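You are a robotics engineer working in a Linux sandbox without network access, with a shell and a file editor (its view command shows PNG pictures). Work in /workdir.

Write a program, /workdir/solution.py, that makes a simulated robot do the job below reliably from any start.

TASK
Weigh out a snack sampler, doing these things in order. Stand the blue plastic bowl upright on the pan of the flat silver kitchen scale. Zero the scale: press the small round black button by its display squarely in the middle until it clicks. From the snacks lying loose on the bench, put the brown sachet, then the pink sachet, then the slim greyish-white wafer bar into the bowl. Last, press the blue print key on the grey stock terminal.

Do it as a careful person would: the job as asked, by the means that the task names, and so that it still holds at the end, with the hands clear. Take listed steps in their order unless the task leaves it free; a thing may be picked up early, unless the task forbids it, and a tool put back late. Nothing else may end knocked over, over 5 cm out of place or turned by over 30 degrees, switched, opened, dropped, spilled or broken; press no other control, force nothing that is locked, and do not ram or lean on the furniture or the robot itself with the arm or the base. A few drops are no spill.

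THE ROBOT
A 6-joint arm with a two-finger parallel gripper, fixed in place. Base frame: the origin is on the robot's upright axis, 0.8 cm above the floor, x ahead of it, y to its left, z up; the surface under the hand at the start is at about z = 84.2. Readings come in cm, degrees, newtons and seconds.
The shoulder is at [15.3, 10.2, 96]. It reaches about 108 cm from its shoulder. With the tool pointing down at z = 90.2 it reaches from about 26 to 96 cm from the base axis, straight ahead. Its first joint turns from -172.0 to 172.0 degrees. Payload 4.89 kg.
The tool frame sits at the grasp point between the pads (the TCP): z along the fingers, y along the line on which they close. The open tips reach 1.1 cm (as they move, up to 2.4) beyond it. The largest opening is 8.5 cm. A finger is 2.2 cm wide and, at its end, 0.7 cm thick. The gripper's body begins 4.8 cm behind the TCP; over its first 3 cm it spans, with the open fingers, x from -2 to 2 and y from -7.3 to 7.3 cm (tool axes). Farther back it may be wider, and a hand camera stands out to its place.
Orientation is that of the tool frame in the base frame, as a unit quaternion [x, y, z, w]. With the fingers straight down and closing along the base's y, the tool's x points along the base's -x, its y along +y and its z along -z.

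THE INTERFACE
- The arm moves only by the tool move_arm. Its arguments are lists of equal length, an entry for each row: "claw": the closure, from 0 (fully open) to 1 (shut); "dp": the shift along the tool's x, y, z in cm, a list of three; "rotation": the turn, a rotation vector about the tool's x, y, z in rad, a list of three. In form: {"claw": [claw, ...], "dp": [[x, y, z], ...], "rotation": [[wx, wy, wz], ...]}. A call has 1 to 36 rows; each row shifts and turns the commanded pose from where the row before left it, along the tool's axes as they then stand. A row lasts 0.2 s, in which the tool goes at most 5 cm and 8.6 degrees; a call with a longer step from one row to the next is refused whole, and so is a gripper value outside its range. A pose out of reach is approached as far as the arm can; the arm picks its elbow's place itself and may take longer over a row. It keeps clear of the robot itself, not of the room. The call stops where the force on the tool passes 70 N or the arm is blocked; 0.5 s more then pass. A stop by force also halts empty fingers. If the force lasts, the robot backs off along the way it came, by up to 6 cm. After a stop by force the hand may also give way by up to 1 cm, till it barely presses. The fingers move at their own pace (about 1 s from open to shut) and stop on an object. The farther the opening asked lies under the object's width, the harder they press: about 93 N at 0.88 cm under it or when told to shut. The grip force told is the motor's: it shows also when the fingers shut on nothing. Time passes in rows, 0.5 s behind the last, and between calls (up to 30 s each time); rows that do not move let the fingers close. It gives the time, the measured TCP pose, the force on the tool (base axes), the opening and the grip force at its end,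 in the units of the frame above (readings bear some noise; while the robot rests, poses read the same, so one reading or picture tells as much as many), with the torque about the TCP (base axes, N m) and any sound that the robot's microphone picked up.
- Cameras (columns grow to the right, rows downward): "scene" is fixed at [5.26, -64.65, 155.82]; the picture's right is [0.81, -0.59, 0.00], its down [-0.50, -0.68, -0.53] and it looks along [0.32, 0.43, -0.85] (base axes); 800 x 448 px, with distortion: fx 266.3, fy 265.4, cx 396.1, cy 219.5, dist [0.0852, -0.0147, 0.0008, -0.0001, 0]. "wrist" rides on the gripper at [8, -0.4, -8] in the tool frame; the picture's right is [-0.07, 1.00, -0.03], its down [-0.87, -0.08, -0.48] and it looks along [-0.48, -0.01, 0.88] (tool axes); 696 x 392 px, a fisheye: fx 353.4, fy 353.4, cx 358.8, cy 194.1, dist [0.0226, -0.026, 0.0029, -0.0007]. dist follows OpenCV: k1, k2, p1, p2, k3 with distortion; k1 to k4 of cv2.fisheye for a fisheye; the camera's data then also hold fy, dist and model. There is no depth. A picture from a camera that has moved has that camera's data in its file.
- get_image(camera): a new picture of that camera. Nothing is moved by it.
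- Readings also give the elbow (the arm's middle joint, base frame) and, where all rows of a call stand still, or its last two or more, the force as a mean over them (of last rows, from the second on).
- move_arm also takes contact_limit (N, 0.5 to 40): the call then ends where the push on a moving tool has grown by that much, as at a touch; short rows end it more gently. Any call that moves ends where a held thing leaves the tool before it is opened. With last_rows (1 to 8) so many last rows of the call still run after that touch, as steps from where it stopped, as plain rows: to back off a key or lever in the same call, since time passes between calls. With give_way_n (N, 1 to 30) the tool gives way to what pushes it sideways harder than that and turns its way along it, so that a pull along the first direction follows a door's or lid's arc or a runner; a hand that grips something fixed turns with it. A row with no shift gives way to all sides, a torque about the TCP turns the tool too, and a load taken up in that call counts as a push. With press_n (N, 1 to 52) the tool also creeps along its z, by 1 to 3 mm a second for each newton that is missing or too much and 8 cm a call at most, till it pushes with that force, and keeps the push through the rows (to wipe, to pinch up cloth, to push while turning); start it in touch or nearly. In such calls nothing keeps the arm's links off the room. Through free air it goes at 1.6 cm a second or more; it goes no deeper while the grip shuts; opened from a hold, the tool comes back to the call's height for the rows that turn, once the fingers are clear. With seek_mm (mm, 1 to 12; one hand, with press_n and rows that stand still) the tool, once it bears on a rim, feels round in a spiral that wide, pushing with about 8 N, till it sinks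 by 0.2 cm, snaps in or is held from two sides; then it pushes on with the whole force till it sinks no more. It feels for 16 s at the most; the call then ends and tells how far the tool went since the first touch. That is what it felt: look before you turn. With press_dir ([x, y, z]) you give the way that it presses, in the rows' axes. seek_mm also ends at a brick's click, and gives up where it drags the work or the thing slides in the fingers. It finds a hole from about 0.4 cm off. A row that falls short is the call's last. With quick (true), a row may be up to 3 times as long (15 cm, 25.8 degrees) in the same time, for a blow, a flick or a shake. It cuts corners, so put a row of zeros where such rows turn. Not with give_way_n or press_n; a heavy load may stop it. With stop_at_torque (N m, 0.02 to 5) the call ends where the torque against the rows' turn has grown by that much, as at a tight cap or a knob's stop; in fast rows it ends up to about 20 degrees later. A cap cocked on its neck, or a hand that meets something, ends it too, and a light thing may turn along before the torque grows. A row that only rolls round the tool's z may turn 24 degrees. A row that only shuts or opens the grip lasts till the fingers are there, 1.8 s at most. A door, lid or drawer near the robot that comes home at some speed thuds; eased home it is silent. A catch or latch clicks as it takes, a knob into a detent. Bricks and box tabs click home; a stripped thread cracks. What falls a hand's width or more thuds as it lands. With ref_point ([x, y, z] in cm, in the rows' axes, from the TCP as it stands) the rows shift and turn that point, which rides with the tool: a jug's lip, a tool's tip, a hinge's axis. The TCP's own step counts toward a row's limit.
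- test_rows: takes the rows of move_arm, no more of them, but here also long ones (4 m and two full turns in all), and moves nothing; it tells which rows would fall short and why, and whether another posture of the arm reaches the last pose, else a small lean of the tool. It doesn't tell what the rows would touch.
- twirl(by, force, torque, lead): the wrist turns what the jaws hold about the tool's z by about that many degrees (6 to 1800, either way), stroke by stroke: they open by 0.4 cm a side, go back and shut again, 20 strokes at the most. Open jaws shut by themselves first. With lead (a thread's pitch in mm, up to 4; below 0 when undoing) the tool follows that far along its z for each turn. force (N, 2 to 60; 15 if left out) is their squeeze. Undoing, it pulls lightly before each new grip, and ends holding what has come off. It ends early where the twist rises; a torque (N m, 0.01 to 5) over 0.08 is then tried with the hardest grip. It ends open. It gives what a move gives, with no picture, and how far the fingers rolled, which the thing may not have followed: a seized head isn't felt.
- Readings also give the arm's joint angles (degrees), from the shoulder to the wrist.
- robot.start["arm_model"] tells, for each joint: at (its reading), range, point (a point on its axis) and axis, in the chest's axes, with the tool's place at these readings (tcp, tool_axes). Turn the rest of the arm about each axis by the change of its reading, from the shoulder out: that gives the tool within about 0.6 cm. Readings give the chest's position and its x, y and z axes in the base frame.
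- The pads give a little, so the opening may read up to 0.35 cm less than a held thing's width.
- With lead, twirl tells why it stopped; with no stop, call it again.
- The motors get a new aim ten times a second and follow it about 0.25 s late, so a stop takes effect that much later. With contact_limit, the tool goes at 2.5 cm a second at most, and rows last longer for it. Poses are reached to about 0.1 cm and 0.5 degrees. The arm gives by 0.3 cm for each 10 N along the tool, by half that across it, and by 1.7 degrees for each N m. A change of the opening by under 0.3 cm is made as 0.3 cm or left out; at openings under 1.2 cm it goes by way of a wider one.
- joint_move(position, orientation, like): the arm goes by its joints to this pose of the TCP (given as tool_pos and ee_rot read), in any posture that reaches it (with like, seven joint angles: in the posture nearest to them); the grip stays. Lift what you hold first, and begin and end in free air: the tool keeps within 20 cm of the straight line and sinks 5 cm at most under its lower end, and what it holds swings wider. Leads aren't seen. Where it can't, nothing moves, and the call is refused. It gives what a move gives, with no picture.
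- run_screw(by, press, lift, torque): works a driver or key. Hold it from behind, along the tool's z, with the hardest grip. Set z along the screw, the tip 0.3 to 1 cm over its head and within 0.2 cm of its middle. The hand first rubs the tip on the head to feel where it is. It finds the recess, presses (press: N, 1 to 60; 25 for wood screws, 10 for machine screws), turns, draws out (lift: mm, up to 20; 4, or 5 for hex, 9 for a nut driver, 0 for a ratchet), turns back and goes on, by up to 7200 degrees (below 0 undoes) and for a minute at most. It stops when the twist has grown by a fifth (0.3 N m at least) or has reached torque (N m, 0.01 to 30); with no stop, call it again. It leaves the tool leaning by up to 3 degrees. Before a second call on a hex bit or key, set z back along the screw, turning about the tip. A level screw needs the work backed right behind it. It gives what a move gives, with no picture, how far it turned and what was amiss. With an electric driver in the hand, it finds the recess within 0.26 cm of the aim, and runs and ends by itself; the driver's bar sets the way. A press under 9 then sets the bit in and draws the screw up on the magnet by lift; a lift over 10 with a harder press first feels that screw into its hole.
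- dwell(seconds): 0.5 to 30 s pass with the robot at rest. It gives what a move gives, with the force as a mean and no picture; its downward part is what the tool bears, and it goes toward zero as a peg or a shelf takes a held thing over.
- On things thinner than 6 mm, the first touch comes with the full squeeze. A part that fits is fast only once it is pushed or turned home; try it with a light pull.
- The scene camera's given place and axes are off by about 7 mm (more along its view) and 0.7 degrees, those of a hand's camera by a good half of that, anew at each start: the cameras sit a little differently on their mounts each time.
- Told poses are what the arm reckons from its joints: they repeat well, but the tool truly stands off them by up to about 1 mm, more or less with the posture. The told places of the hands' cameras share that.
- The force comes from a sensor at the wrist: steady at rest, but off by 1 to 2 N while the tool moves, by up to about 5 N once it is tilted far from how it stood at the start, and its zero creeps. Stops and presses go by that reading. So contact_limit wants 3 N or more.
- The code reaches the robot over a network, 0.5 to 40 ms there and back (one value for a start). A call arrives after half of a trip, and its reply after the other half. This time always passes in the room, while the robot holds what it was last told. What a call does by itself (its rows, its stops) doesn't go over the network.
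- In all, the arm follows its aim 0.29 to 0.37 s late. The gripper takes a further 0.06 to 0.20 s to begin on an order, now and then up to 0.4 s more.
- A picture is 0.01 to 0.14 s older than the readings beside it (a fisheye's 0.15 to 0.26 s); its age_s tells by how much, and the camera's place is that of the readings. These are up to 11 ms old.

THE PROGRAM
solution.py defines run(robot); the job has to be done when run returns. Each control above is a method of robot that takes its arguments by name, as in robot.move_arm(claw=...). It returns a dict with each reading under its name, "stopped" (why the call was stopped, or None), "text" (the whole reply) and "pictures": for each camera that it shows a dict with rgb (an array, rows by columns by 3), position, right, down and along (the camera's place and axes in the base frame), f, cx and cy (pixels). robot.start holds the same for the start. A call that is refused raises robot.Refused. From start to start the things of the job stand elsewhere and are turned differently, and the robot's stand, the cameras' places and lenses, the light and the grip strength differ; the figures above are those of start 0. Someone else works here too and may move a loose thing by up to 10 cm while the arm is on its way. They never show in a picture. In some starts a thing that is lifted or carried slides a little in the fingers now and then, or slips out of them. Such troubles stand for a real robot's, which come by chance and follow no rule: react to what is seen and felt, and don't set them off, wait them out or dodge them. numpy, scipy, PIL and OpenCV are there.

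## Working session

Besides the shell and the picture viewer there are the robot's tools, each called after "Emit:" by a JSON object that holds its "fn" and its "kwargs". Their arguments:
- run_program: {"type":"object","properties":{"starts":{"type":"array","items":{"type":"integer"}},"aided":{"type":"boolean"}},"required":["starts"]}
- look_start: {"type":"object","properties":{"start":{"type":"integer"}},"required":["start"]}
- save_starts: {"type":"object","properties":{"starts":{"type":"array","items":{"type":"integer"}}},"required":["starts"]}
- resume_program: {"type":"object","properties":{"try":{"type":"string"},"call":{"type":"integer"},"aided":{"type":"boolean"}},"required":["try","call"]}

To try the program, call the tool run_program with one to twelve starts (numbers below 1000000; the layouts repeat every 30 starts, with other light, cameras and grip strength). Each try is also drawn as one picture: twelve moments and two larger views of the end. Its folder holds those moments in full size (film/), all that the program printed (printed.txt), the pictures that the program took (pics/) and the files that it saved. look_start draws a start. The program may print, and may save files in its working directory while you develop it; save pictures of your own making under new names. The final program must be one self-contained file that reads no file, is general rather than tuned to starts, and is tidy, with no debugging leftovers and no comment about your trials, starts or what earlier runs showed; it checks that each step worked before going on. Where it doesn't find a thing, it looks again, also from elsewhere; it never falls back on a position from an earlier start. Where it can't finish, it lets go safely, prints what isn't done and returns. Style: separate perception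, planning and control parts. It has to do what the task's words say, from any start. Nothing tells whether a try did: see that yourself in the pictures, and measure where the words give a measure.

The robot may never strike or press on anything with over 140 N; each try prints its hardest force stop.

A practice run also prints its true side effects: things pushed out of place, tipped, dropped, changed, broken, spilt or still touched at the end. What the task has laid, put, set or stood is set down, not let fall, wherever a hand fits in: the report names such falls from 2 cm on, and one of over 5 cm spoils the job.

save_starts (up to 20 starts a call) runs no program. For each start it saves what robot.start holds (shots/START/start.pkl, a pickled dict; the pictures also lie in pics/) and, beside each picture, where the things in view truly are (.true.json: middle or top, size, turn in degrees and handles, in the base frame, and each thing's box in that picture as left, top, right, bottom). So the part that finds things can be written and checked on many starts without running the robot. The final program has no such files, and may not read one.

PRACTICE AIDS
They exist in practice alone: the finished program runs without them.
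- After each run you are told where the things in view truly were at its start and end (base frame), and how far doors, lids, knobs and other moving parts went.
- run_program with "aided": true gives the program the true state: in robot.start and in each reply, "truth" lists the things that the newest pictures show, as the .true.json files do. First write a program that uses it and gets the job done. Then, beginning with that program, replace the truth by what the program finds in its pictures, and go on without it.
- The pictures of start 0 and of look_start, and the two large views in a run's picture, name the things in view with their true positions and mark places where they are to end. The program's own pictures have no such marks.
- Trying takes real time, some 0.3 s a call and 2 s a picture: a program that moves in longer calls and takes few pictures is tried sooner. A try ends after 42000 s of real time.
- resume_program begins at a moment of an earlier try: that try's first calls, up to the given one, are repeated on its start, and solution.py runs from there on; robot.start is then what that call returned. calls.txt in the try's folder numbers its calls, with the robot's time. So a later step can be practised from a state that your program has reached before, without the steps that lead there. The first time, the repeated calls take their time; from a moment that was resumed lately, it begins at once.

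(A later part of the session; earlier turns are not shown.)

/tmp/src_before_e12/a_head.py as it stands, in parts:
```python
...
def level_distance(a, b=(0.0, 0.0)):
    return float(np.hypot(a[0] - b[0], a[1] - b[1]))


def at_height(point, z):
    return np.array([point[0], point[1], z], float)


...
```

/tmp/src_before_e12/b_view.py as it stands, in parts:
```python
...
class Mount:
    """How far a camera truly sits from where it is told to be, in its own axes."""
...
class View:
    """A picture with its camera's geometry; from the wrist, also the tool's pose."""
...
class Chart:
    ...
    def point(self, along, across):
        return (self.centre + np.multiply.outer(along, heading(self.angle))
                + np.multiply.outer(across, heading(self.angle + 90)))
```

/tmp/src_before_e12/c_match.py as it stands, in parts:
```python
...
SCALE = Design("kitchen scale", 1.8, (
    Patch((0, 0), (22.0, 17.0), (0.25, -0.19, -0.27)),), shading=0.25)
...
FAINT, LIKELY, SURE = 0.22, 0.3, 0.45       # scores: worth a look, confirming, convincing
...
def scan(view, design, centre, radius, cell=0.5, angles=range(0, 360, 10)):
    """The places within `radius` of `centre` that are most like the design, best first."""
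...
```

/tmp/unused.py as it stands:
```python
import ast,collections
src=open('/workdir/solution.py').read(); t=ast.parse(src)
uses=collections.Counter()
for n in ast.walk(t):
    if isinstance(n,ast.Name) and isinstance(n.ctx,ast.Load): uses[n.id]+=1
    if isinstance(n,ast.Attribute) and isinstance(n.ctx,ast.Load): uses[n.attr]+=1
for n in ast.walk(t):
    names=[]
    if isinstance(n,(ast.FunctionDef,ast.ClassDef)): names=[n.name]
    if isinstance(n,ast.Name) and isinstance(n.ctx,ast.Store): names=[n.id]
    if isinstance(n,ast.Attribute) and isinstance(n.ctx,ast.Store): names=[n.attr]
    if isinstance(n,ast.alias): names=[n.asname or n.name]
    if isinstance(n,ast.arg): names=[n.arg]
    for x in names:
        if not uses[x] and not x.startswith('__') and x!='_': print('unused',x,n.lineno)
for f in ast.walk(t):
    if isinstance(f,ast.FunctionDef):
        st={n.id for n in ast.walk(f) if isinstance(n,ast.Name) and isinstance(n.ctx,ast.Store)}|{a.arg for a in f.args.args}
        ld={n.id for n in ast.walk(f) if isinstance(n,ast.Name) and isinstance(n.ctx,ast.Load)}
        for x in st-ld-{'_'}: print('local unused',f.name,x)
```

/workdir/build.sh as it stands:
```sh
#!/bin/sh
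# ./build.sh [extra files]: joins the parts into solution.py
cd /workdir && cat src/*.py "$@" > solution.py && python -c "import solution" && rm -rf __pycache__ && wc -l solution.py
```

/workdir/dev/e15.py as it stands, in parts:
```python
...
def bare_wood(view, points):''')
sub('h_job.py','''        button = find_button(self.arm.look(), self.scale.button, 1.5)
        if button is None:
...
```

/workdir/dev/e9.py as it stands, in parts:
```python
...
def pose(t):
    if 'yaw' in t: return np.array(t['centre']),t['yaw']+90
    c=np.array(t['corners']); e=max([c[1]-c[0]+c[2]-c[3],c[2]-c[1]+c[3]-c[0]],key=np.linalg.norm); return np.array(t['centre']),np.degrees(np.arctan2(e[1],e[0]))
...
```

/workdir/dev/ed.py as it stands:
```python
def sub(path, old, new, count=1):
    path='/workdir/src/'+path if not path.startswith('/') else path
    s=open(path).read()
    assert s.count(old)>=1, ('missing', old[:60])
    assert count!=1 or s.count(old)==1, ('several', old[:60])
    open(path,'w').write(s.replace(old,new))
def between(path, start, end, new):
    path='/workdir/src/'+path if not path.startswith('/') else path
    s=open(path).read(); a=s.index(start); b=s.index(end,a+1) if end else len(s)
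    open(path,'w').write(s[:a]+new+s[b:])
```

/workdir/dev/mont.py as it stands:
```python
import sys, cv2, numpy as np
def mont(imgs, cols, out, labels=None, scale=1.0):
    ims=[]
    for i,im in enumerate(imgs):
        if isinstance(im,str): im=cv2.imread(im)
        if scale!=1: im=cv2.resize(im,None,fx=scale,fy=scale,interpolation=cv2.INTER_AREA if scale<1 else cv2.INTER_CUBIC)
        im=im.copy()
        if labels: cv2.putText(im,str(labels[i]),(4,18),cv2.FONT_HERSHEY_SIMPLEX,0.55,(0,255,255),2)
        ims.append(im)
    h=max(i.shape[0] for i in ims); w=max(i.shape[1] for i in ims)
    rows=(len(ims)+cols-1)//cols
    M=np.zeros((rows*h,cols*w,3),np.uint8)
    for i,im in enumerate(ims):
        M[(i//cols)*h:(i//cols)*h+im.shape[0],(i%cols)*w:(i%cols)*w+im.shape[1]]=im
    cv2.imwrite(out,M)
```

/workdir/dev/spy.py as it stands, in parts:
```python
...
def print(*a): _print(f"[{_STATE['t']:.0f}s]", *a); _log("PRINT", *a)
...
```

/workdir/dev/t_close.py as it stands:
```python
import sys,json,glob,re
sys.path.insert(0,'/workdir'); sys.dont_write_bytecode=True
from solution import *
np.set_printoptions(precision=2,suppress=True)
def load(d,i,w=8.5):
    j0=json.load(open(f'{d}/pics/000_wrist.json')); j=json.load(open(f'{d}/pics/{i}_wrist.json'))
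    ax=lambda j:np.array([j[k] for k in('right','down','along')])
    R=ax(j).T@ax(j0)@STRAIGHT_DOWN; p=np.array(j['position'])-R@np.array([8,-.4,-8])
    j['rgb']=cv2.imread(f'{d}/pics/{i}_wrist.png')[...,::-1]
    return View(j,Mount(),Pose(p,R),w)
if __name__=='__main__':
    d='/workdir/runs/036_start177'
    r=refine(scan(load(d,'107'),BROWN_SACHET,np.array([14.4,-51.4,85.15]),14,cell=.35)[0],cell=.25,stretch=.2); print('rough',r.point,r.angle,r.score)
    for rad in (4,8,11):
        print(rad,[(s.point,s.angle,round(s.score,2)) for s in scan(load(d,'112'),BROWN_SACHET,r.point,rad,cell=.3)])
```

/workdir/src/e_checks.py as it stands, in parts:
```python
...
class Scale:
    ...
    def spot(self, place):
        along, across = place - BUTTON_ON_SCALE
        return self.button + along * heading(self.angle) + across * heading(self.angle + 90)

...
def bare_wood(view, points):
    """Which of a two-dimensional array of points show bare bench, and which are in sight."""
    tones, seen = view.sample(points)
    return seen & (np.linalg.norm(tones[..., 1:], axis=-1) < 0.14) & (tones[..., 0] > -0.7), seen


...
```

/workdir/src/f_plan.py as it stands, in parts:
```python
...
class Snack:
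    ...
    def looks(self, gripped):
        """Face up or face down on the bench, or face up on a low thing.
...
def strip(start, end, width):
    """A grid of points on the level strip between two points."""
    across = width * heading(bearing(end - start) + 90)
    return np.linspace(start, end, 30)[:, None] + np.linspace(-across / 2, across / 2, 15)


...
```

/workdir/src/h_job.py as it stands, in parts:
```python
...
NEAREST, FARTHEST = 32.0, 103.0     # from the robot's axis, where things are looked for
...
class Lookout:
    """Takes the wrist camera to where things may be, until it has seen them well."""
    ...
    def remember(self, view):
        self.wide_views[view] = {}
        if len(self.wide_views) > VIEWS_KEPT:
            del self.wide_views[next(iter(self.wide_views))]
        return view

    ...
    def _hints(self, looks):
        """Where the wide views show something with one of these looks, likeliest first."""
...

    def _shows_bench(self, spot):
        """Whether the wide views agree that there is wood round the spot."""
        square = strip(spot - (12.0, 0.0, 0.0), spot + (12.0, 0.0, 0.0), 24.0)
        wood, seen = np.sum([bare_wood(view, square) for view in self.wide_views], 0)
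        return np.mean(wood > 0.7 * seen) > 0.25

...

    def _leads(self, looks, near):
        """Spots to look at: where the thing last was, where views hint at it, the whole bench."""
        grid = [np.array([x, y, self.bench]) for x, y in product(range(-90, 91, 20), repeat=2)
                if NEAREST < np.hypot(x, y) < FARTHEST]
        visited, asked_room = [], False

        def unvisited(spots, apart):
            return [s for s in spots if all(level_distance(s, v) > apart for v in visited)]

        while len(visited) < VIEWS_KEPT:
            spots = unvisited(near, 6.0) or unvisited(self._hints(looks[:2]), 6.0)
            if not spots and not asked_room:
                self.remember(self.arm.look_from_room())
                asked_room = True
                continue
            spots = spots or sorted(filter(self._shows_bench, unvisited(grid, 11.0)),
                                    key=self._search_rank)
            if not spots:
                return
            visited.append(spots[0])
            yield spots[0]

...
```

View /workdir/view/c.png

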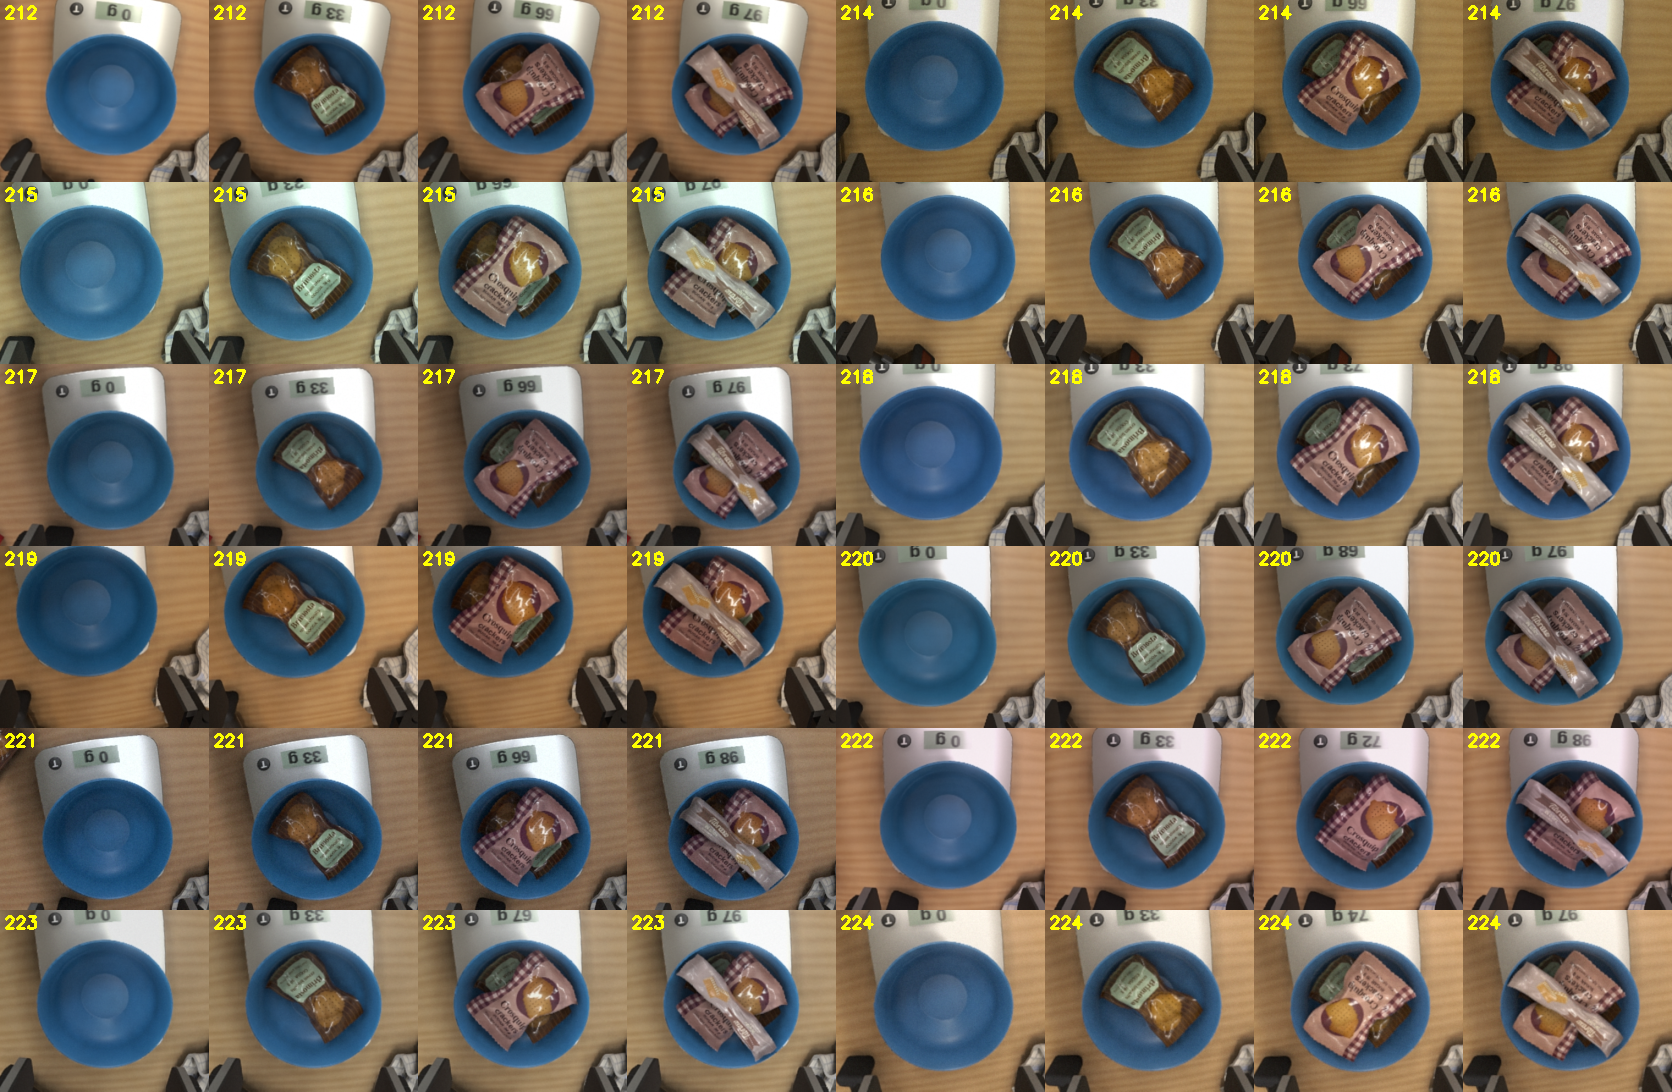

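View /workdir/view/b.png

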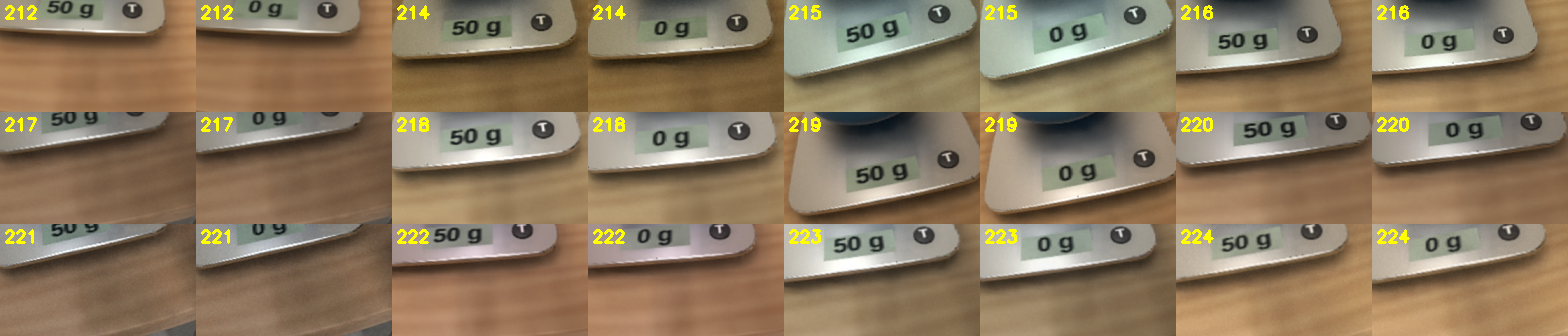

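```bash
cd /workdir/dev && python - <<'E'
import mont,glob,json
ims=[];lab=[]
for r,sel in (('049_start214',[1,2,3,4,5,6,33,34]),('049_start224',[17,18,19,20])):
    fs=sorted(glob.glob(f"../runs/{r}/pics/*_wrist.png")); fs=[fs[i] for i in sel]
    ims+=fs; lab+=[r[-3:]+':'+f.split('/')[-1][:3] for f in fs]
mont.mont(ims,4,"../view/a.png",lab,0.55)
E
sed -n 1,218p ../src/c_match.py
```

```text
@dataclass(frozen=True)
class Patch:
    """A box or an ellipse of one tone on a thing's top, along and across the thing."""
    middle: tuple
    size: tuple
    tone: tuple
    rounded: bool = False

    def cover(self, along, across, blur, margin=0.0):
        """1 inside the patch and 0 outside, with an edge as wide as `blur`."""
        x, y = along - self.middle[0], across - self.middle[1]
        a, b = self.size[0] / 2 + margin, self.size[1] / 2 + margin
        if self.rounded:
            outside = (np.hypot(x / a, y / b) - 1) * min(a, b)
        else:
            outside = np.maximum(np.abs(x) - a, np.abs(y) - b)
        return np.clip(0.5 - outside / blur, 0, 1).astype(np.float32)


@dataclass(frozen=True)
class Design:
    """How a thing looks from above: its body, then the patches printed on it."""
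    name: str
    height: float               # of its outline, over what it lies on
    patches: tuple
    margin: float = 1.5         # how much of the ground round it belongs to its look
    shading: float = 0.5        # how much brightness counts beside colour
    hollow: float = 0.0         # within this radius it may hold anything
    on_wood: bool = True        # whether the ground has to be the bare bench
    trust: float = 1.0          # lower for a plain look, which other things come close to
    waist: float = 0.0          # the share by which a grip has left its middle narrower

    @property
    def body(self):
        return self.patches[0]

    @property
    def half_size(self):
        """How far its look reaches from its reference point, along and across."""
        return np.abs(self.body.middle) + np.divide(self.body.size, 2) + self.margin

    def features(self, tones):
        """Tones with the extremes cut off, so that a gaudy neighbour can't outweigh it."""
        palette = np.float32([(0, 0, 0)] + [patch.tone for patch in self.patches])
        slack = np.float32([0.25, 0.06, 0.06])
        kept = np.clip(tones, palette.min(0) - slack, palette.max(0) + slack)
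        return kept * np.float32([self.shading, 1, 1])

    def cover(self, patch, along, across, blur=0.1, margin=0.0):
        narrowing = 1 - self.waist * np.exp(-(along / 3.2) ** 2)
        return patch.cover(along, across / narrowing, blur, margin)

    def weight(self, along, across, blur=0.1):
        """1 at the places that belong to its look, 0 elsewhere."""
        return (self.cover(self.body, along, across, blur, self.margin)
                * (np.hypot(along, across) >= self.hollow))

    def paint(self, along, across, blur):
        """The features to be expected at these places on the thing."""
        tones = np.zeros(along.shape + (3,), np.float32)
        for patch in self.patches:
            cover = self.cover(patch, along, across, blur)[..., None]
            tones += cover * (np.float32(patch.tone) - tones)
        return self.features(tones)


@dataclass(frozen=True)
class Sighting:
    """Where a design fits a view, and how well: 1 is a perfect likeness."""
    design: Design
    view: View
    point: np.ndarray
    angle: float
    score: float
    zoom: float = 1.0

    def spot(self, along, across=0.0):
        return self.point + self.zoom * (along * heading(self.angle)
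                                         + across * heading(self.angle + 90))


BISCUIT = (-0.07, 0.12, 0.23)
BROWN_SACHET = Design("brown sachet", 1.0, (
    Patch((0, 0), (12.3, 6.8), (-0.5, 0.09, -0.04)),
    Patch((-2.75, 0), (4.4, 5.0), (0.25, -0.27, -0.17)),
    Patch((2.4, 0), (4.8, 4.8), BISCUIT, True)), shading=0.8)
PINK_SACHET = Design("pink sachet", 1.0, (
    Patch((0, 0), (12.3, 7.6), (0.17, 0.03, -0.26)),
    Patch((0, 3.0), (12.3, 1.6), (-0.03, 0.09, -0.34)),
    Patch((1.8, -0.8), (5.2, 5.2), (-0.45, 0.28, -0.45), True),
    Patch((1.9, -0.9), (4.2, 4.4), BISCUIT, True)))
WAFER_BAR = Design("wafer bar", 1.1, (
    Patch((0, 0), (14.8, 2.8), (0.22, -0.12, -0.28)),
    Patch((-2.2, 0.65), (6.8, 1.1), (-0.05, -0.02, -0.22)),
    Patch((2.9, -0.3), (3.2, 1.6), (0.12, -0.02, 0.02), True)))
PRINT_KEY = Design("print key", 4.65, (
    Patch((4.8, 0), (15.0, 4.8), (0.2, -0.18, -0.24)),
    Patch((0, 0), (3.6, 2.6), (-0.2, -0.45, -0.63)),
    Patch((4.8, 0), (3.6, 2.6), (-0.1, -0.65, 0.06)),
    Patch((9.6, 0), (3.6, 2.6), (-0.2, 0.6, -0.25))), margin=0.0)
BOWL = Design("blue bowl", 6.1, (
    Patch((0, 0), (14.8, 14.8), (-0.3, -1.0, -0.8), True),), shading=0.1, hollow=5.0, on_wood=False)
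SCALE = Design("kitchen scale", 1.8, (
    Patch((0, 0), (22.0, 17.0), (0.25, -0.19, -0.27)),), shading=0.25)
TARE_BUTTON = Design("tare button", 1.97, (
    Patch((0, 0), (3.6, 3.6), (0.25, -0.19, -0.27), True),
    Patch((0, 0), (1.8, 1.8), (-0.7, -0.19, -0.27), True),
    Patch((0, 0), (0.8, 0.8), (-0.05, -0.19, -0.27), True)), margin=0.0, shading=0.4)
SACHET_LABEL = Patch((2.5, 0), (4.2, 4.9), (0.25, -0.22, -0.3))
BAR_LABEL = Patch((0.3, -0.55), (11.0, 0.9), (0.25, -0.22, -0.3))
DISPLAY = Patch((0, 0), (5.8, 2.4), (0.2, -0.26, -0.22))

BUTTON_RADIUS = 0.9
BUTTON_ON_SCALE = np.array([-8.6, -5.5])    # along and across, from the middle of the scale
DISPLAY_ON_SCALE = np.array([-8.6, -0.2])
PAN_ON_SCALE = np.array([1.8, 0.0])
FAINT, LIKELY, SURE = 0.22, 0.3, 0.45       # scores: worth a look, confirming, convincing


def pattern_scores(chart, design, border, angles):
    """For each inner cell of the chart, the design's best agreement and its angle."""
    layers = cv2.split(design.features(chart.tone))
    energy, seen = sum(layer ** 2 for layer in layers), chart.seen.astype(np.float32)
    x, y = np.meshgrid(*[np.arange(-border, border + 1) * chart.cell] * 2)
    scores = []
    for angle in angles:
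        cos, sin = heading(angle)[:2]
        places = (x * cos + y * sin, y * cos - x * sin, 1.5 * chart.cell)
        model, weight = design.paint(*places), design.weight(*places)
        weight /= weight.sum()
        spread, shared = cv2.matchTemplate(energy, weight, cv2.TM_CCORR), 0.0
        for layer, expected in zip(layers, cv2.split(model)):
            expected = expected - (expected * weight).sum()
            shared += cv2.matchTemplate(layer, expected * weight, cv2.TM_CCORR)
            spread += (expected ** 2 * weight).sum()
            spread -= cv2.matchTemplate(layer, weight, cv2.TM_CCORR) ** 2
        scores.append(2 * shared / spread * cv2.matchTemplate(seen, weight, cv2.TM_CCORR) ** 2)
    return np.max(scores, 0), np.asarray(angles, float)[np.argmax(scores, 0)]


def colour_agreement(chart, design):
    """From 0 to 1: whether each patch, and the bench round them, has its own colour."""
    left = chart.seen & (design.weight(chart.along, chart.across) > 0.5)
    regions = []
    for patch in reversed(design.patches):
        regions.append((left & (design.cover(patch, chart.along, chart.across) > 0.5), patch.tone))
        left = left & ~regions[-1][0]
    if design.margin and design.on_wood:
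        regions.append((left, (0.0, 0.0, 0.0)))
    if min(region.sum() for region, _ in regions) < 5:
        return 0.0
    expected = np.array([tone for _, tone in regions])
    error = np.array([np.median(chart.tone[region], 0) for region, _ in regions]) - expected
    error -= error.mean(0) * (0.7, 0.5, 0.5)
    leeway = 0.13 + 0.3 * np.linalg.norm(expected[:, 1:], axis=1, keepdims=True)
    error = np.hstack([error[:, :1] * design.shading / 0.3, error[:, 1:] / leeway])
    return float(np.exp(-0.5 * (error ** 2).sum(1).mean()))


def edge_agreement(chart, design):
    """From 0 to 1: the share of the design's edges that show in the chart."""
    def slopes(features):
        return np.concatenate(np.gradient(cv2.GaussianBlur(features, (0, 0), 1.5), axis=(0, 1)), -1)

    expected = slopes(design.paint(chart.along, chart.across, chart.cell))
    strength = (expected ** 2).sum(-1)
    edges = (strength > 0.05 * strength.max()) & chart.seen
    shown = (slopes(design.features(chart.tone)) * expected).sum(-1)[edges] / strength[edges]
    return float(np.clip(shown / 0.4, 0, 1).mean()) if edges.any() else 0.0


def scan(view, design, centre, radius, cell=0.5, angles=range(0, 360, 10)):
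    """The places within `radius` of `centre` that are most like the design, best first."""
    border = int(np.ceil(np.hypot(*design.half_size) / cell)) + 1
    chart = Chart(view, centre, radius + border * cell, cell)
    scores, turns = pattern_scores(chart, design, border, [0] if design.body.rounded else angles)
    places = chart.point(chart.along, chart.across)[border:-border, border:-border]
    scores[np.linalg.norm(places - centre, axis=-1) > radius] = -1.0
    found = []
    while not found or (len(found) < 6 and scores.max() > 0.2):
        best = np.unravel_index(np.argmax(scores), scores.shape)
        aligned = Chart(view, places[best], design.half_size, 0.25, turns[best])
        likeness = (np.sqrt(max(scores[best], 0.0)) * colour_agreement(aligned, design)
                    * edge_agreement(aligned, design) * design.trust)
        found.append(Sighting(design, view, places[best], float(turns[best]), float(likeness)))
        scores[np.linalg.norm(places - places[best], axis=-1) < 5.0] = -1.0
    return sorted(found, key=lambda sighting: -sighting.score)


def likeliest(sightings):
    return max(sightings, key=lambda sighting: sighting.score)


def refine(rough, cell=0.12, stretch=0.04):
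    """The sighting with its place, its angle and, within `stretch`, its size fitted closely."""
    design = rough.design
    chart = Chart(rough.view, rough.point, design.half_size, cell, rough.angle)
    used = shrunk(chart.seen, 2) & (design.weight(chart.along, chart.across) > 0.5)
    if used.sum() < 100:
        return rough
    image = design.features(cv2.GaussianBlur(chart.tone, (0, 0), 1.0))[used]
    along, across = chart.along[used], chart.across[used]
    limits = np.array([1.5, 1.5, 0.25, stretch])

    def misfit(values):
        shift_along, shift_across, turn, growth = values - 1
        x, y = along - shift_along, across - shift_across
        cos, sin = np.cos(turn) / (1 + growth), np.sin(turn) / (1 + growth)
        error = image - design.paint(x * cos + y * sin, y * cos - x * sin, 4 * cell)
        return (error - error.mean(0)).ravel()

    fit = least_squares(misfit, np.ones(4), bounds=(1 - limits, 1 + limits), diff_step=2e-3,
                        loss="soft_l1", f_scale=0.15, x_scale=(1, 1, 0.15, 0.15), max_nfev=25)
    *shift, turn, growth = fit.x - 1
    return replace(rough, point=chart.point(*shift), angle=rough.angle + np.degrees(turn),
                   zoom=1 + growth)
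```

View /workdir/view/a.png

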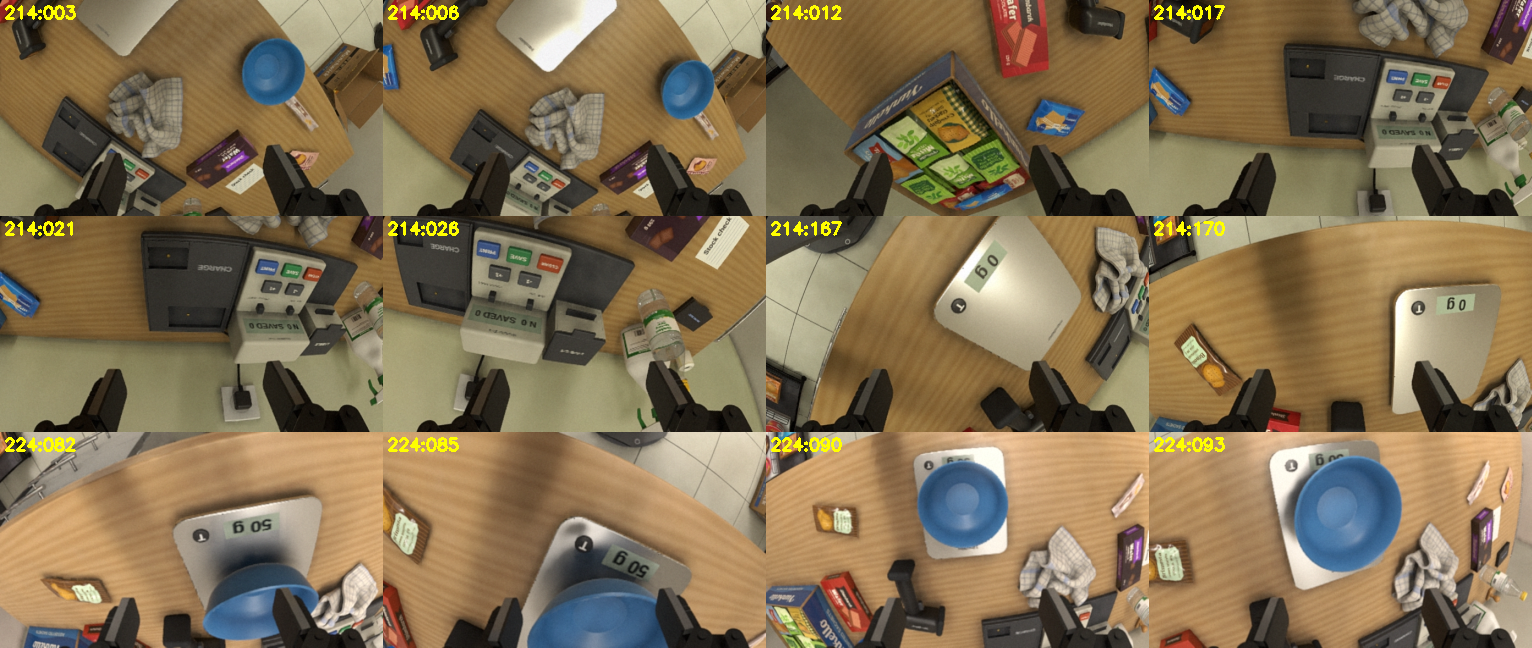

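```bash
cd /workdir/dev && cat > t_214.py <<'E'
from t_close import *
d='/workdir/runs/049_start214'; T=np.array([37.4,-36.2,86.3])
for f in sorted(glob.glob(d+'/pics/*.png'))[2:37]:
    i,c=f.split('/')[-1][:-4].split('_')
    if c=='scene':
        j=json.load(open(f[:-3]+'json')); j['rgb']=cv2.imread(f)[...,::-1]; v=View(j,Mount()); ctr,rad=np.array([0,0,86.3]),FARTHEST
    else:
        v=load(d,i); ctr,rad=at_height(v.tool.point,86.3),45
    S=[s for s in scan(v,SCALE,ctr,rad) if s.score>FAINT and NEAREST<level_distance(s.point)<FARTHEST]
    print(i,c[0],ctr[:2].round(),'true %.2f'%scan(v,SCALE,T,4,cell=.35)[0].score,[(*s.point[:2].round().astype(int).tolist(),round(s.score,2)) for s in S[:3]])
E
python t_214.py; python - <<'E'
import mont,glob
fs=sorted(glob.glob("../runs/049_start214/pics/*_scene.png"))[1:2]+sorted(glob.glob("../runs/049_start214/pics/*_wrist.png"))[31:32]
mont.mont(fs,2,"../view/a.png",[f.split('/')[-1][:3] for f in fs],0.7)
E
```

```text
001 s [0. 0.] true 0.26 [(16, -85, 0.35), (70, -56, 0.31), (36, -34, 0.26)]
003 w [ 51. -24.] true 0.12 [(72, -60, 0.4), (66, -35, 0.3)]
006 w [ 47. -33.] true 0.23 [(66, -35, 0.33), (44, -36, 0.23)]
012 w [ 16. -75.] true 0.00 []
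017 w [ 62. -48.] true 0.00 []
021 w [ 62. -51.] true -0.00 []
026 w [ 78. -33.] true 0.00 []
030 w [ 62. -33.] true 0.04 [(84, -12, 0.33), (66, -35, 0.31)]
035 w [ 75. -12.] true 0.00 [(84, -12, 0.31)]
040 w [ 25. -82.] true 0.00 []
041 s [0. 0.] true 0.26 [(70, -56, 0.31), (36, -34, 0.26), (15, -85, 0.22)]
045 w [ 43. -77.] true 0.00 []
053 w [ -0. -68.] true 0.00 []
058 w [ -8. -78.] true 0.00 []
078 w [ 45. -63.] true -0.00 [(72, -59, 0.25)]
082 w [ 48. -48.] true 0.11 [(66, -35, 0.34), (73, -62, 0.31)]
088 w [ 61. -51.] true -0.00 []
093 w [ 16. -75.] true 0.00 []
098 w [ 75. -12.] true 0.00 [(84, -12, 0.3)]
102 w [ 78. -33.] true 0.00 []
107 w [ 62. -33.] true 0.05 [(84, -12, 0.34), (66, -35, 0.3)]
112 w [ 26. -82.] true 0.00 []
113 s [0. 0.] true 0.26 [(70, -56, 0.31), (36, -34, 0.26)]
118 w [47. 29.] true 0.00 []
122 w [48. 48.] true 0.00 []
127 w [45. 63.] true 0.00 []
131 w [43. 78.] true 0.00 []
136 w [77. 43.] true 0.00 []
140 w [60. 60.] true 0.00 []
145 w [ 28. -28.] true 0.82 [(37, -37, 0.82), (41, -41, 0.3), (34, -33, 0.3)]
149 w [ 25. -31.] true 0.65 [(37, -37, 0.63), (34, -33, 0.27)]
153 w [ 27. -29.] true 0.26 [(37, -36, 0.51), (33, -33, 0.23)]
156 w [ 32. -39.] true 0.33 [(35, -36, 0.23)]
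160 w [ 29. -35.] true 0.16 []
163 w [ 32. -40.] true 0.30 [(34, -39, 0.31)]
```

View /workdir/view/a.png

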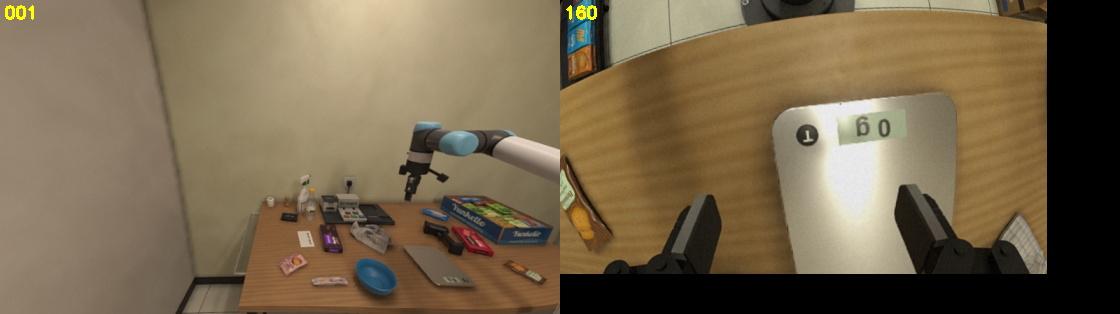

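```bash
cd /workdir/dev && cat > /tmp/e3.py <<'E'
from ed import *
between('h_job.py', '    def _shows_bench(self, spot):', '    def _leads(self, looks, near):', '''    def _wood_round(self, spot):
        """For each of the wrist's wide views, where round the spot it shows wood, or anything."""
        square = strip(spot - (12.0, 0.0, 0.0), spot + (12.0, 0.0, 0.0), 24.0)
        return np.stack([bare_wood(view, square) for view in self.wide_views if view.tool], 1)

    def _shows_bench(self, spot):
        wood, seen = self._wood_round(spot).sum(1)
        return np.mean(wood > 0.7 * seen) > 0.25

    def _search_rank(self, spot):
        """Near spots come first, and such as no view shows whole."""
        _, seen = self._wood_round(spot).mean((2, 3))
        return level_distance(spot, self.arm.pose.point) + 20.0 * (seen.max() > 0.9)

''')
sub('h_job.py', 'unvisited(self._hints(looks[:2]), 6.0)', 'unvisited(self._hints(looks[:2]), 8.0)')
E
PYTHONPATH=. python /tmp/e3.py && cd .. && ./build.sh && cd dev && cat > t_grid.py <<'E'
from t_close import *
class A: pass
for d,z,idss in (('049_start214',84.5,(['003','006'],'003 006 012 017 021 026 030 035 040 045 053 058'.split(),'003 006 012 017 021 026 030 035 040 045 053 058 118 122'.split())),):
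  for ids in idss:
    L=Lookout(A()); L.bench=z
    for i in ids: v=L.remember(load('/workdir/runs/'+d,i))
    L.arm.pose=v.tool
    grid=[np.array([x,y,z]) for x,y in product(range(-90,91,20),repeat=2) if NEAREST<np.hypot(x,y)<FARTHEST]
    print([tuple(int(c) for c in s[:2]) for s in sorted(filter(L._shows_bench,grid),key=L._search_rank)])
C=Counter()
for d in sorted(glob.glob('/workdir/runs/049_*')+glob.glob('/workdir/runs/039_*')):
    L=Lookout(A()); L.bench=z=85.0
    for f in sorted(glob.glob(d+'/pics/*_wrist.png'))[1:60]:
        v=load(d,f.split('/')[-1][:3])
        if v.tool.point[2]>107.5: L.remember(v)
    C.update(tuple(int(c) for c in s[:2]) for s in grid if L._shows_bench(s))
print(sorted(C.items()))
E
python t_grid.py
```

```text
1438 solution.py
[(50, -30), (50, -50), (50, -10), (70, -30), (70, 10), (90, -10), (70, -10), (50, -90), (50, -70), (50, 30), (90, -30), (70, -70), (70, 30)]
[(-10, -70), (-10, -90), (30, -70), (10, -70), (10, -90), (-30, -70), (30, -90), (50, -70), (50, -90), (50, -50), (50, -30), (70, -70), (50, -10), (70, -30), (70, 10), (50, 30), (70, -10), (90, -30), (90, -10), (90, 30), (90, 10), (70, 30)]
[(50, 70), (70, 30), (70, 70), (70, 10), (90, 30), (90, 10), (50, -10), (70, -10), (90, -10), (50, -30), (70, -30), (90, -30), (50, -50), (30, -70), (50, -70), (70, -70), (10, -70), (-10, -70), (50, -90), (30, -90), (-30, -70), (10, -90), (-10, -90)]
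[((-30, -90), 2), ((-30, -70), 4), ((-10, -90), 20), ((-10, -70), 23), ((-10, -50), 4), ((10, -90), 23), ((10, -70), 24), ((10, -50), 24), ((30, -90), 17), ((30, -70), 24), ((30, -50), 24), ((30, -30), 22), ((50, -90), 24), ((50, -70), 24), ((50, -50), 24), ((50, -30), 24), ((50, -10), 24), ((50, 10), 9), ((50, 30), 10), ((50, 50), 3), ((50, 90), 1), ((70, -70), 18), ((70, -50), 7), ((70, -30), 24), ((70, -10), 24), ((70, 10), 24), ((70, 30), 16), ((70, 50), 1), ((70, 70), 1), ((90, -50), 1), ((90, -30), 21), ((90, -10), 24), ((90, 10), 24), ((90, 30), 18)]
```

```bash
cd /workdir && cat > dev/nohint.py <<'E'


_hints0 = Lookout._hints
_over0 = Lookout.overview
_n = Counter()


def _hints(self, looks):
    _n[looks[0].name] += 1
    return _hints0(self, looks) if _n[looks[0].name] > 14 else []


def _over(self, spot):
    v = _over0(self, spot)
    print(tuple(int(c) for c in spot[:2]), end="")
    return v


Lookout._hints, Lookout.overview = _hints, _over
E
./build.sh dev/nohint.py
```

```text
1457 solution.py
```

Emit:
{"fn": "run_program", "kwargs": {"starts": [214,222], "aided": true}}

```text
start 214: the program ran to its end; ended at 430 s after 421 calls; force stops 0; side effects: none; picture: runs/050_start214/film.png
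truly, at the start (base frame, cm): plastic bowl middle [54.4, -5.9, 87.5], turned -73.0 degrees; kitchen scale pan top [38.7, -37.5, 86.3], turned -137.0 degrees; kitchen scale tare button middle [27.5, -33.7, 86.4], slid to -0.0 (shut 0.0, open 0.2); cocoa biscuit sachet middle [7.9, -59.6, 85.3], turned -113.0 degrees; sugar cracker sachet middle [85.3, 11.1, 85.3], turned 166.0 degrees; coconut wafer bar middle [67.9, 6.9, 85.4], turned -42.0 degrees; print key middle [75.3, -45.5, 88.8], slid to -0.0 (shut 0.0, open 0.3); checked cloth middle [64.9, -35.5, 86.5], its own corners [[70.7, -44.4, 84.8], [59.1, -43.8, 84.8], [56.5, -25.9, 84.8], [76.3, -37.2, 88.9]], 36% lying open; kitchen scale middle [37.4, -36.2, 85.4], turned -137.0 degrees
truly, at the end (base frame, cm): plastic bowl middle [38.7, -37.2, 89.3], turned -74.0 degrees; cocoa biscuit sachet middle [38.6, -37.2, 88.4]; sugar cracker sachet middle [38.6, -37.2, 89.7]; coconut wafer bar middle [38.7, -37.1, 91.4]; print key middle [75.3, -45.5, 88.8], slid to -0.0 (shut 0.0, open 0.3); plus key middle [79.7, -46.7, 88.8], slid to -0.0 (shut 0.0, open 0.3); save key middle [78.7, -42.1, 88.8], slid to -0.0 (shut 0.0, open 0.3); minus key middle [83.3, -43.2, 88.8], slid to -0.0 (shut 0.0, open 0.3); terminal mode slider middle [82.8, -50.9, 89.2], slid to 0.0 (shut 0.0, open 1.6); clear key middle [82.1, -38.8, 88.8], slid to -0.0 (shut 0.0, open 0.3); stock terminal middle [82.1, -49.9, 90.2], turned -136.0 degrees; terminal power switch middle [87.7, -46.0, 89.2], slid to 1.6 (shut 0.0, open 1.6); checked cloth middle [64.9, -35.5, 86.5], its own corners [[70.7, -44.4, 84.8], [59.1, -43.8, 84.8], [56.5, -25.9, 84.8], [76.3, -37.2, 88.9]], 36% lying open; foot charging pin middle [64.4, -56.9, 86.4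], slid to -0.0 (shut 0.0, open 0.3); printer lid middle [97.6, -42.5, 94.1], turned to -0.0 degrees (shut 0.0, open 105.0); stock terminal plug middle [93.5, -63.7, 101.5], turned -136.0 degrees
truly, parts that move: kitchen scale tare button slides from 0 (shut) to 2 (open) mm: -0 at the start, -0 to 0.8 on the way, -0 at the end; print key slides from 0 (shut) to 3 (open) mm: -0 at the start, -0 to 3 on the way, -0 at the end; scanner trigger slides from 0 (shut) to 4 (open) mm: -0 at the start, -0 to -0 on the way, -0 at the end; save key slides from 0 (shut) to 3 (open) mm: -0 at the start, -0 to -0 on the way, -0 at the end; clear key slides from 0 (shut) to 3 (open) mm: -0 at the start, -0 to -0 on the way, -0 at the end; minus key slides from 0 (shut) to 3 (open) mm: -0 at the start, -0 to -0 on the way, -0 at the end; ink pad lid turns from 0 (shut) to 170 (open) degrees: -0 at the start, -0 to -0 on the way, -0 at the end; plus key slides from 0 (shut) to 3 (open) mm: -0 at the start, -0 to -0 on the way, -0 at the end
(50, -30)(70, -10)(90, 10)(70, 10)(70, 30)(90, 30)(90, -10)(70, -30)(90, -30)(50, -10)(50, -50)(30, -50)(10, -50)(38, -35)(50, -30)(50, -10)Setback while trying to stand the bowl on the scale: the bowl isn't where it stood
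(54, -5)(38, -37)(30, -30)(30, -50)(10, -50)(30, -30)(50, -30)(50, -10)(70, -10)(70, 10)(70, 30)(90, 30)(90, 10)(30, -30)(30, -50)(50, -70)(50, -90)(30, -70)(10, -90)(-10, -70)(10, -70)(10, -50)(-10, -50)(50, -50)(50, -30)(67, 6)(30, -30)(30, -50)(10, -50)(-10, -50)(-10, -70)(10, -70)(30, -70)(50, -70)(50, -50)(50, -30)(50, -10)(70, -10)(70, 10)(75, -45)All steps are done.

start 222: the program ran to its end; ended at 409 s after 362 calls; force stops 0; side effects: none; picture: runs/050_start222/film.png
truly, at the start (base frame, cm): plastic bowl middle [51.7, -22.1, 87.9], turned 34.0 degrees; kitchen scale pan top [38.2, -40.2, 86.7], turned -137.0 degrees; kitchen scale tare button middle [27.1, -36.4, 86.8], slid to -0.0 (shut 0.0, open 0.2); cocoa biscuit sachet middle [11.9, -46.9, 85.7], turned 23.0 degrees; sugar cracker sachet middle [95.7, 3.6, 85.7], turned 25.0 degrees; coconut wafer bar middle [63.5, -7.8, 85.8], turned 172.0 degrees; print key middle [75.8, -51.0, 89.2], slid to -0.0 (shut 0.0, open 0.3); kitchen scale middle [37.0, -38.9, 85.8], turned -137.0 degrees; chocolate wafer box middle [26.4, -71.3, 86.5], turned -175.0 degrees; barcode scanner middle [47.9, -63.4, 88.2], turned -176.0 degrees
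truly, at the end (base frame, cm): plastic bowl middle [38.3, -40.1, 89.7], turned 35.0 degrees; kitchen scale tare button middle [27.1, -36.4, 86.8], slid to -0.0 (shut 0.0, open 0.2); cocoa biscuit sachet middle [38.3, -40.2, 88.8]; sugar cracker sachet middle [38.3, -40.0, 90.2]; coconut wafer bar middle [38.2, -40.2, 91.6]; print key middle [75.8, -51.0, 89.2], slid to -0.0 (shut 0.0, open 0.3); save key middle [79.3, -47.8, 89.2], slid to -0.0 (shut 0.0, open 0.3); plus key middle [80.2, -52.4, 89.2], slid to -0.0 (shut 0.0, open 0.3); minus key middle [83.9, -49.0, 89.2], slid to -0.0 (shut 0.0, open 0.3); clear key middle [82.9, -44.5, 89.2], slid to -0.0 (shut 0.0, open 0.3); terminal mode slider middle [83.1, -56.6, 89.6], slid to 0.0 (shut 0.0, open 1.6); stock terminal middle [82.5, -55.7, 90.6], turned -138.0 degrees; checked cloth middle [65.8, -40.6, 86.9], its own corners [[71.3, -49.8, 85.2], [59.7, -48.8, 85.2], [57.7, -30.7, 85.2], [77.1, -42.8, 89.3]], 36% lying open; terminal power switch middle [88.2, -52.0, 89.6], slid to 1.6 (shut 0.0, open 1.6); printer lid middle [98.2, -48.8, 94.5], turned to -0.0 degrees (shut 0.0, open 105.0); stock terminal plug middle [93.3, -69.9, 101.9], turned -138.0 degrees
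truly, parts that move: kitchen scale tare button slides from 0 (shut) to 2 (open) mm: -0 at the start, -0 to 2 on the way, -0 at the end; print key slides from 0 (shut) to 3 (open) mm: -0 at the start, -0 to 2.8 on the way, -0 at the end; scanner trigger slides from 0 (shut) to 4 (open) mm: -0 at the start, -0 to -0 on the way, -0 at the end; top bench drawer slides from 0 (shut) to 495 (open) mm: 0 at the start, 0 to 0 on the way, 0 at the end; save key slides from 0 (shut) to 3 (open) mm: -0 at the start, -0 to -0 on the way, -0 at the end; clear key slides from 0 (shut) to 3 (open) mm: -0 at the start, -0 to -0 on the way, -0 at the end; plus key slides from 0 (shut) to 3 (open) mm: -0 at the start, -0 to -0 on the way, -0 at the end; minus key slides from 0 (shut) to 3 (open) mm: -0 at the start, -0 to -0 on the way, -0 at the end
(10, -50)(-10, -70)(10, -90)(10, -70)(30, -70)(30, -50)(50, -10)(38, -40)(30, -50)(30, -30)(70, -30)(90, -30)(70, 10)(90, 30)(90, 10)(70, -10)(50, -10)(50, -30)(50, -50)(70, -70)(50, -70)(11, -47)(30, -50)(30, -30)(50, -30)(50, -10)(70, -10)(70, 10)(90, 10)(30, -50)(30, -30)(50, -30)(50, -10)(30, -50)(30, -30)(50, -30)(50, -10)(70, -10)(70, 10)(90, 10)(90, -10)(70, -30)(90, -30)(50, -50)(50, -70)(30, -70)(75, -51)All steps are done.
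```

```bash
cd /workdir && ./build.sh && python /tmp/unused.py; awk 'length>100' solution.py | wc -l; md5sum solution.py
```

```text
1438 solution.py
unused run 1432
0
ff3a811c87ead85fc463c0e8c2428f97  solution.py
```

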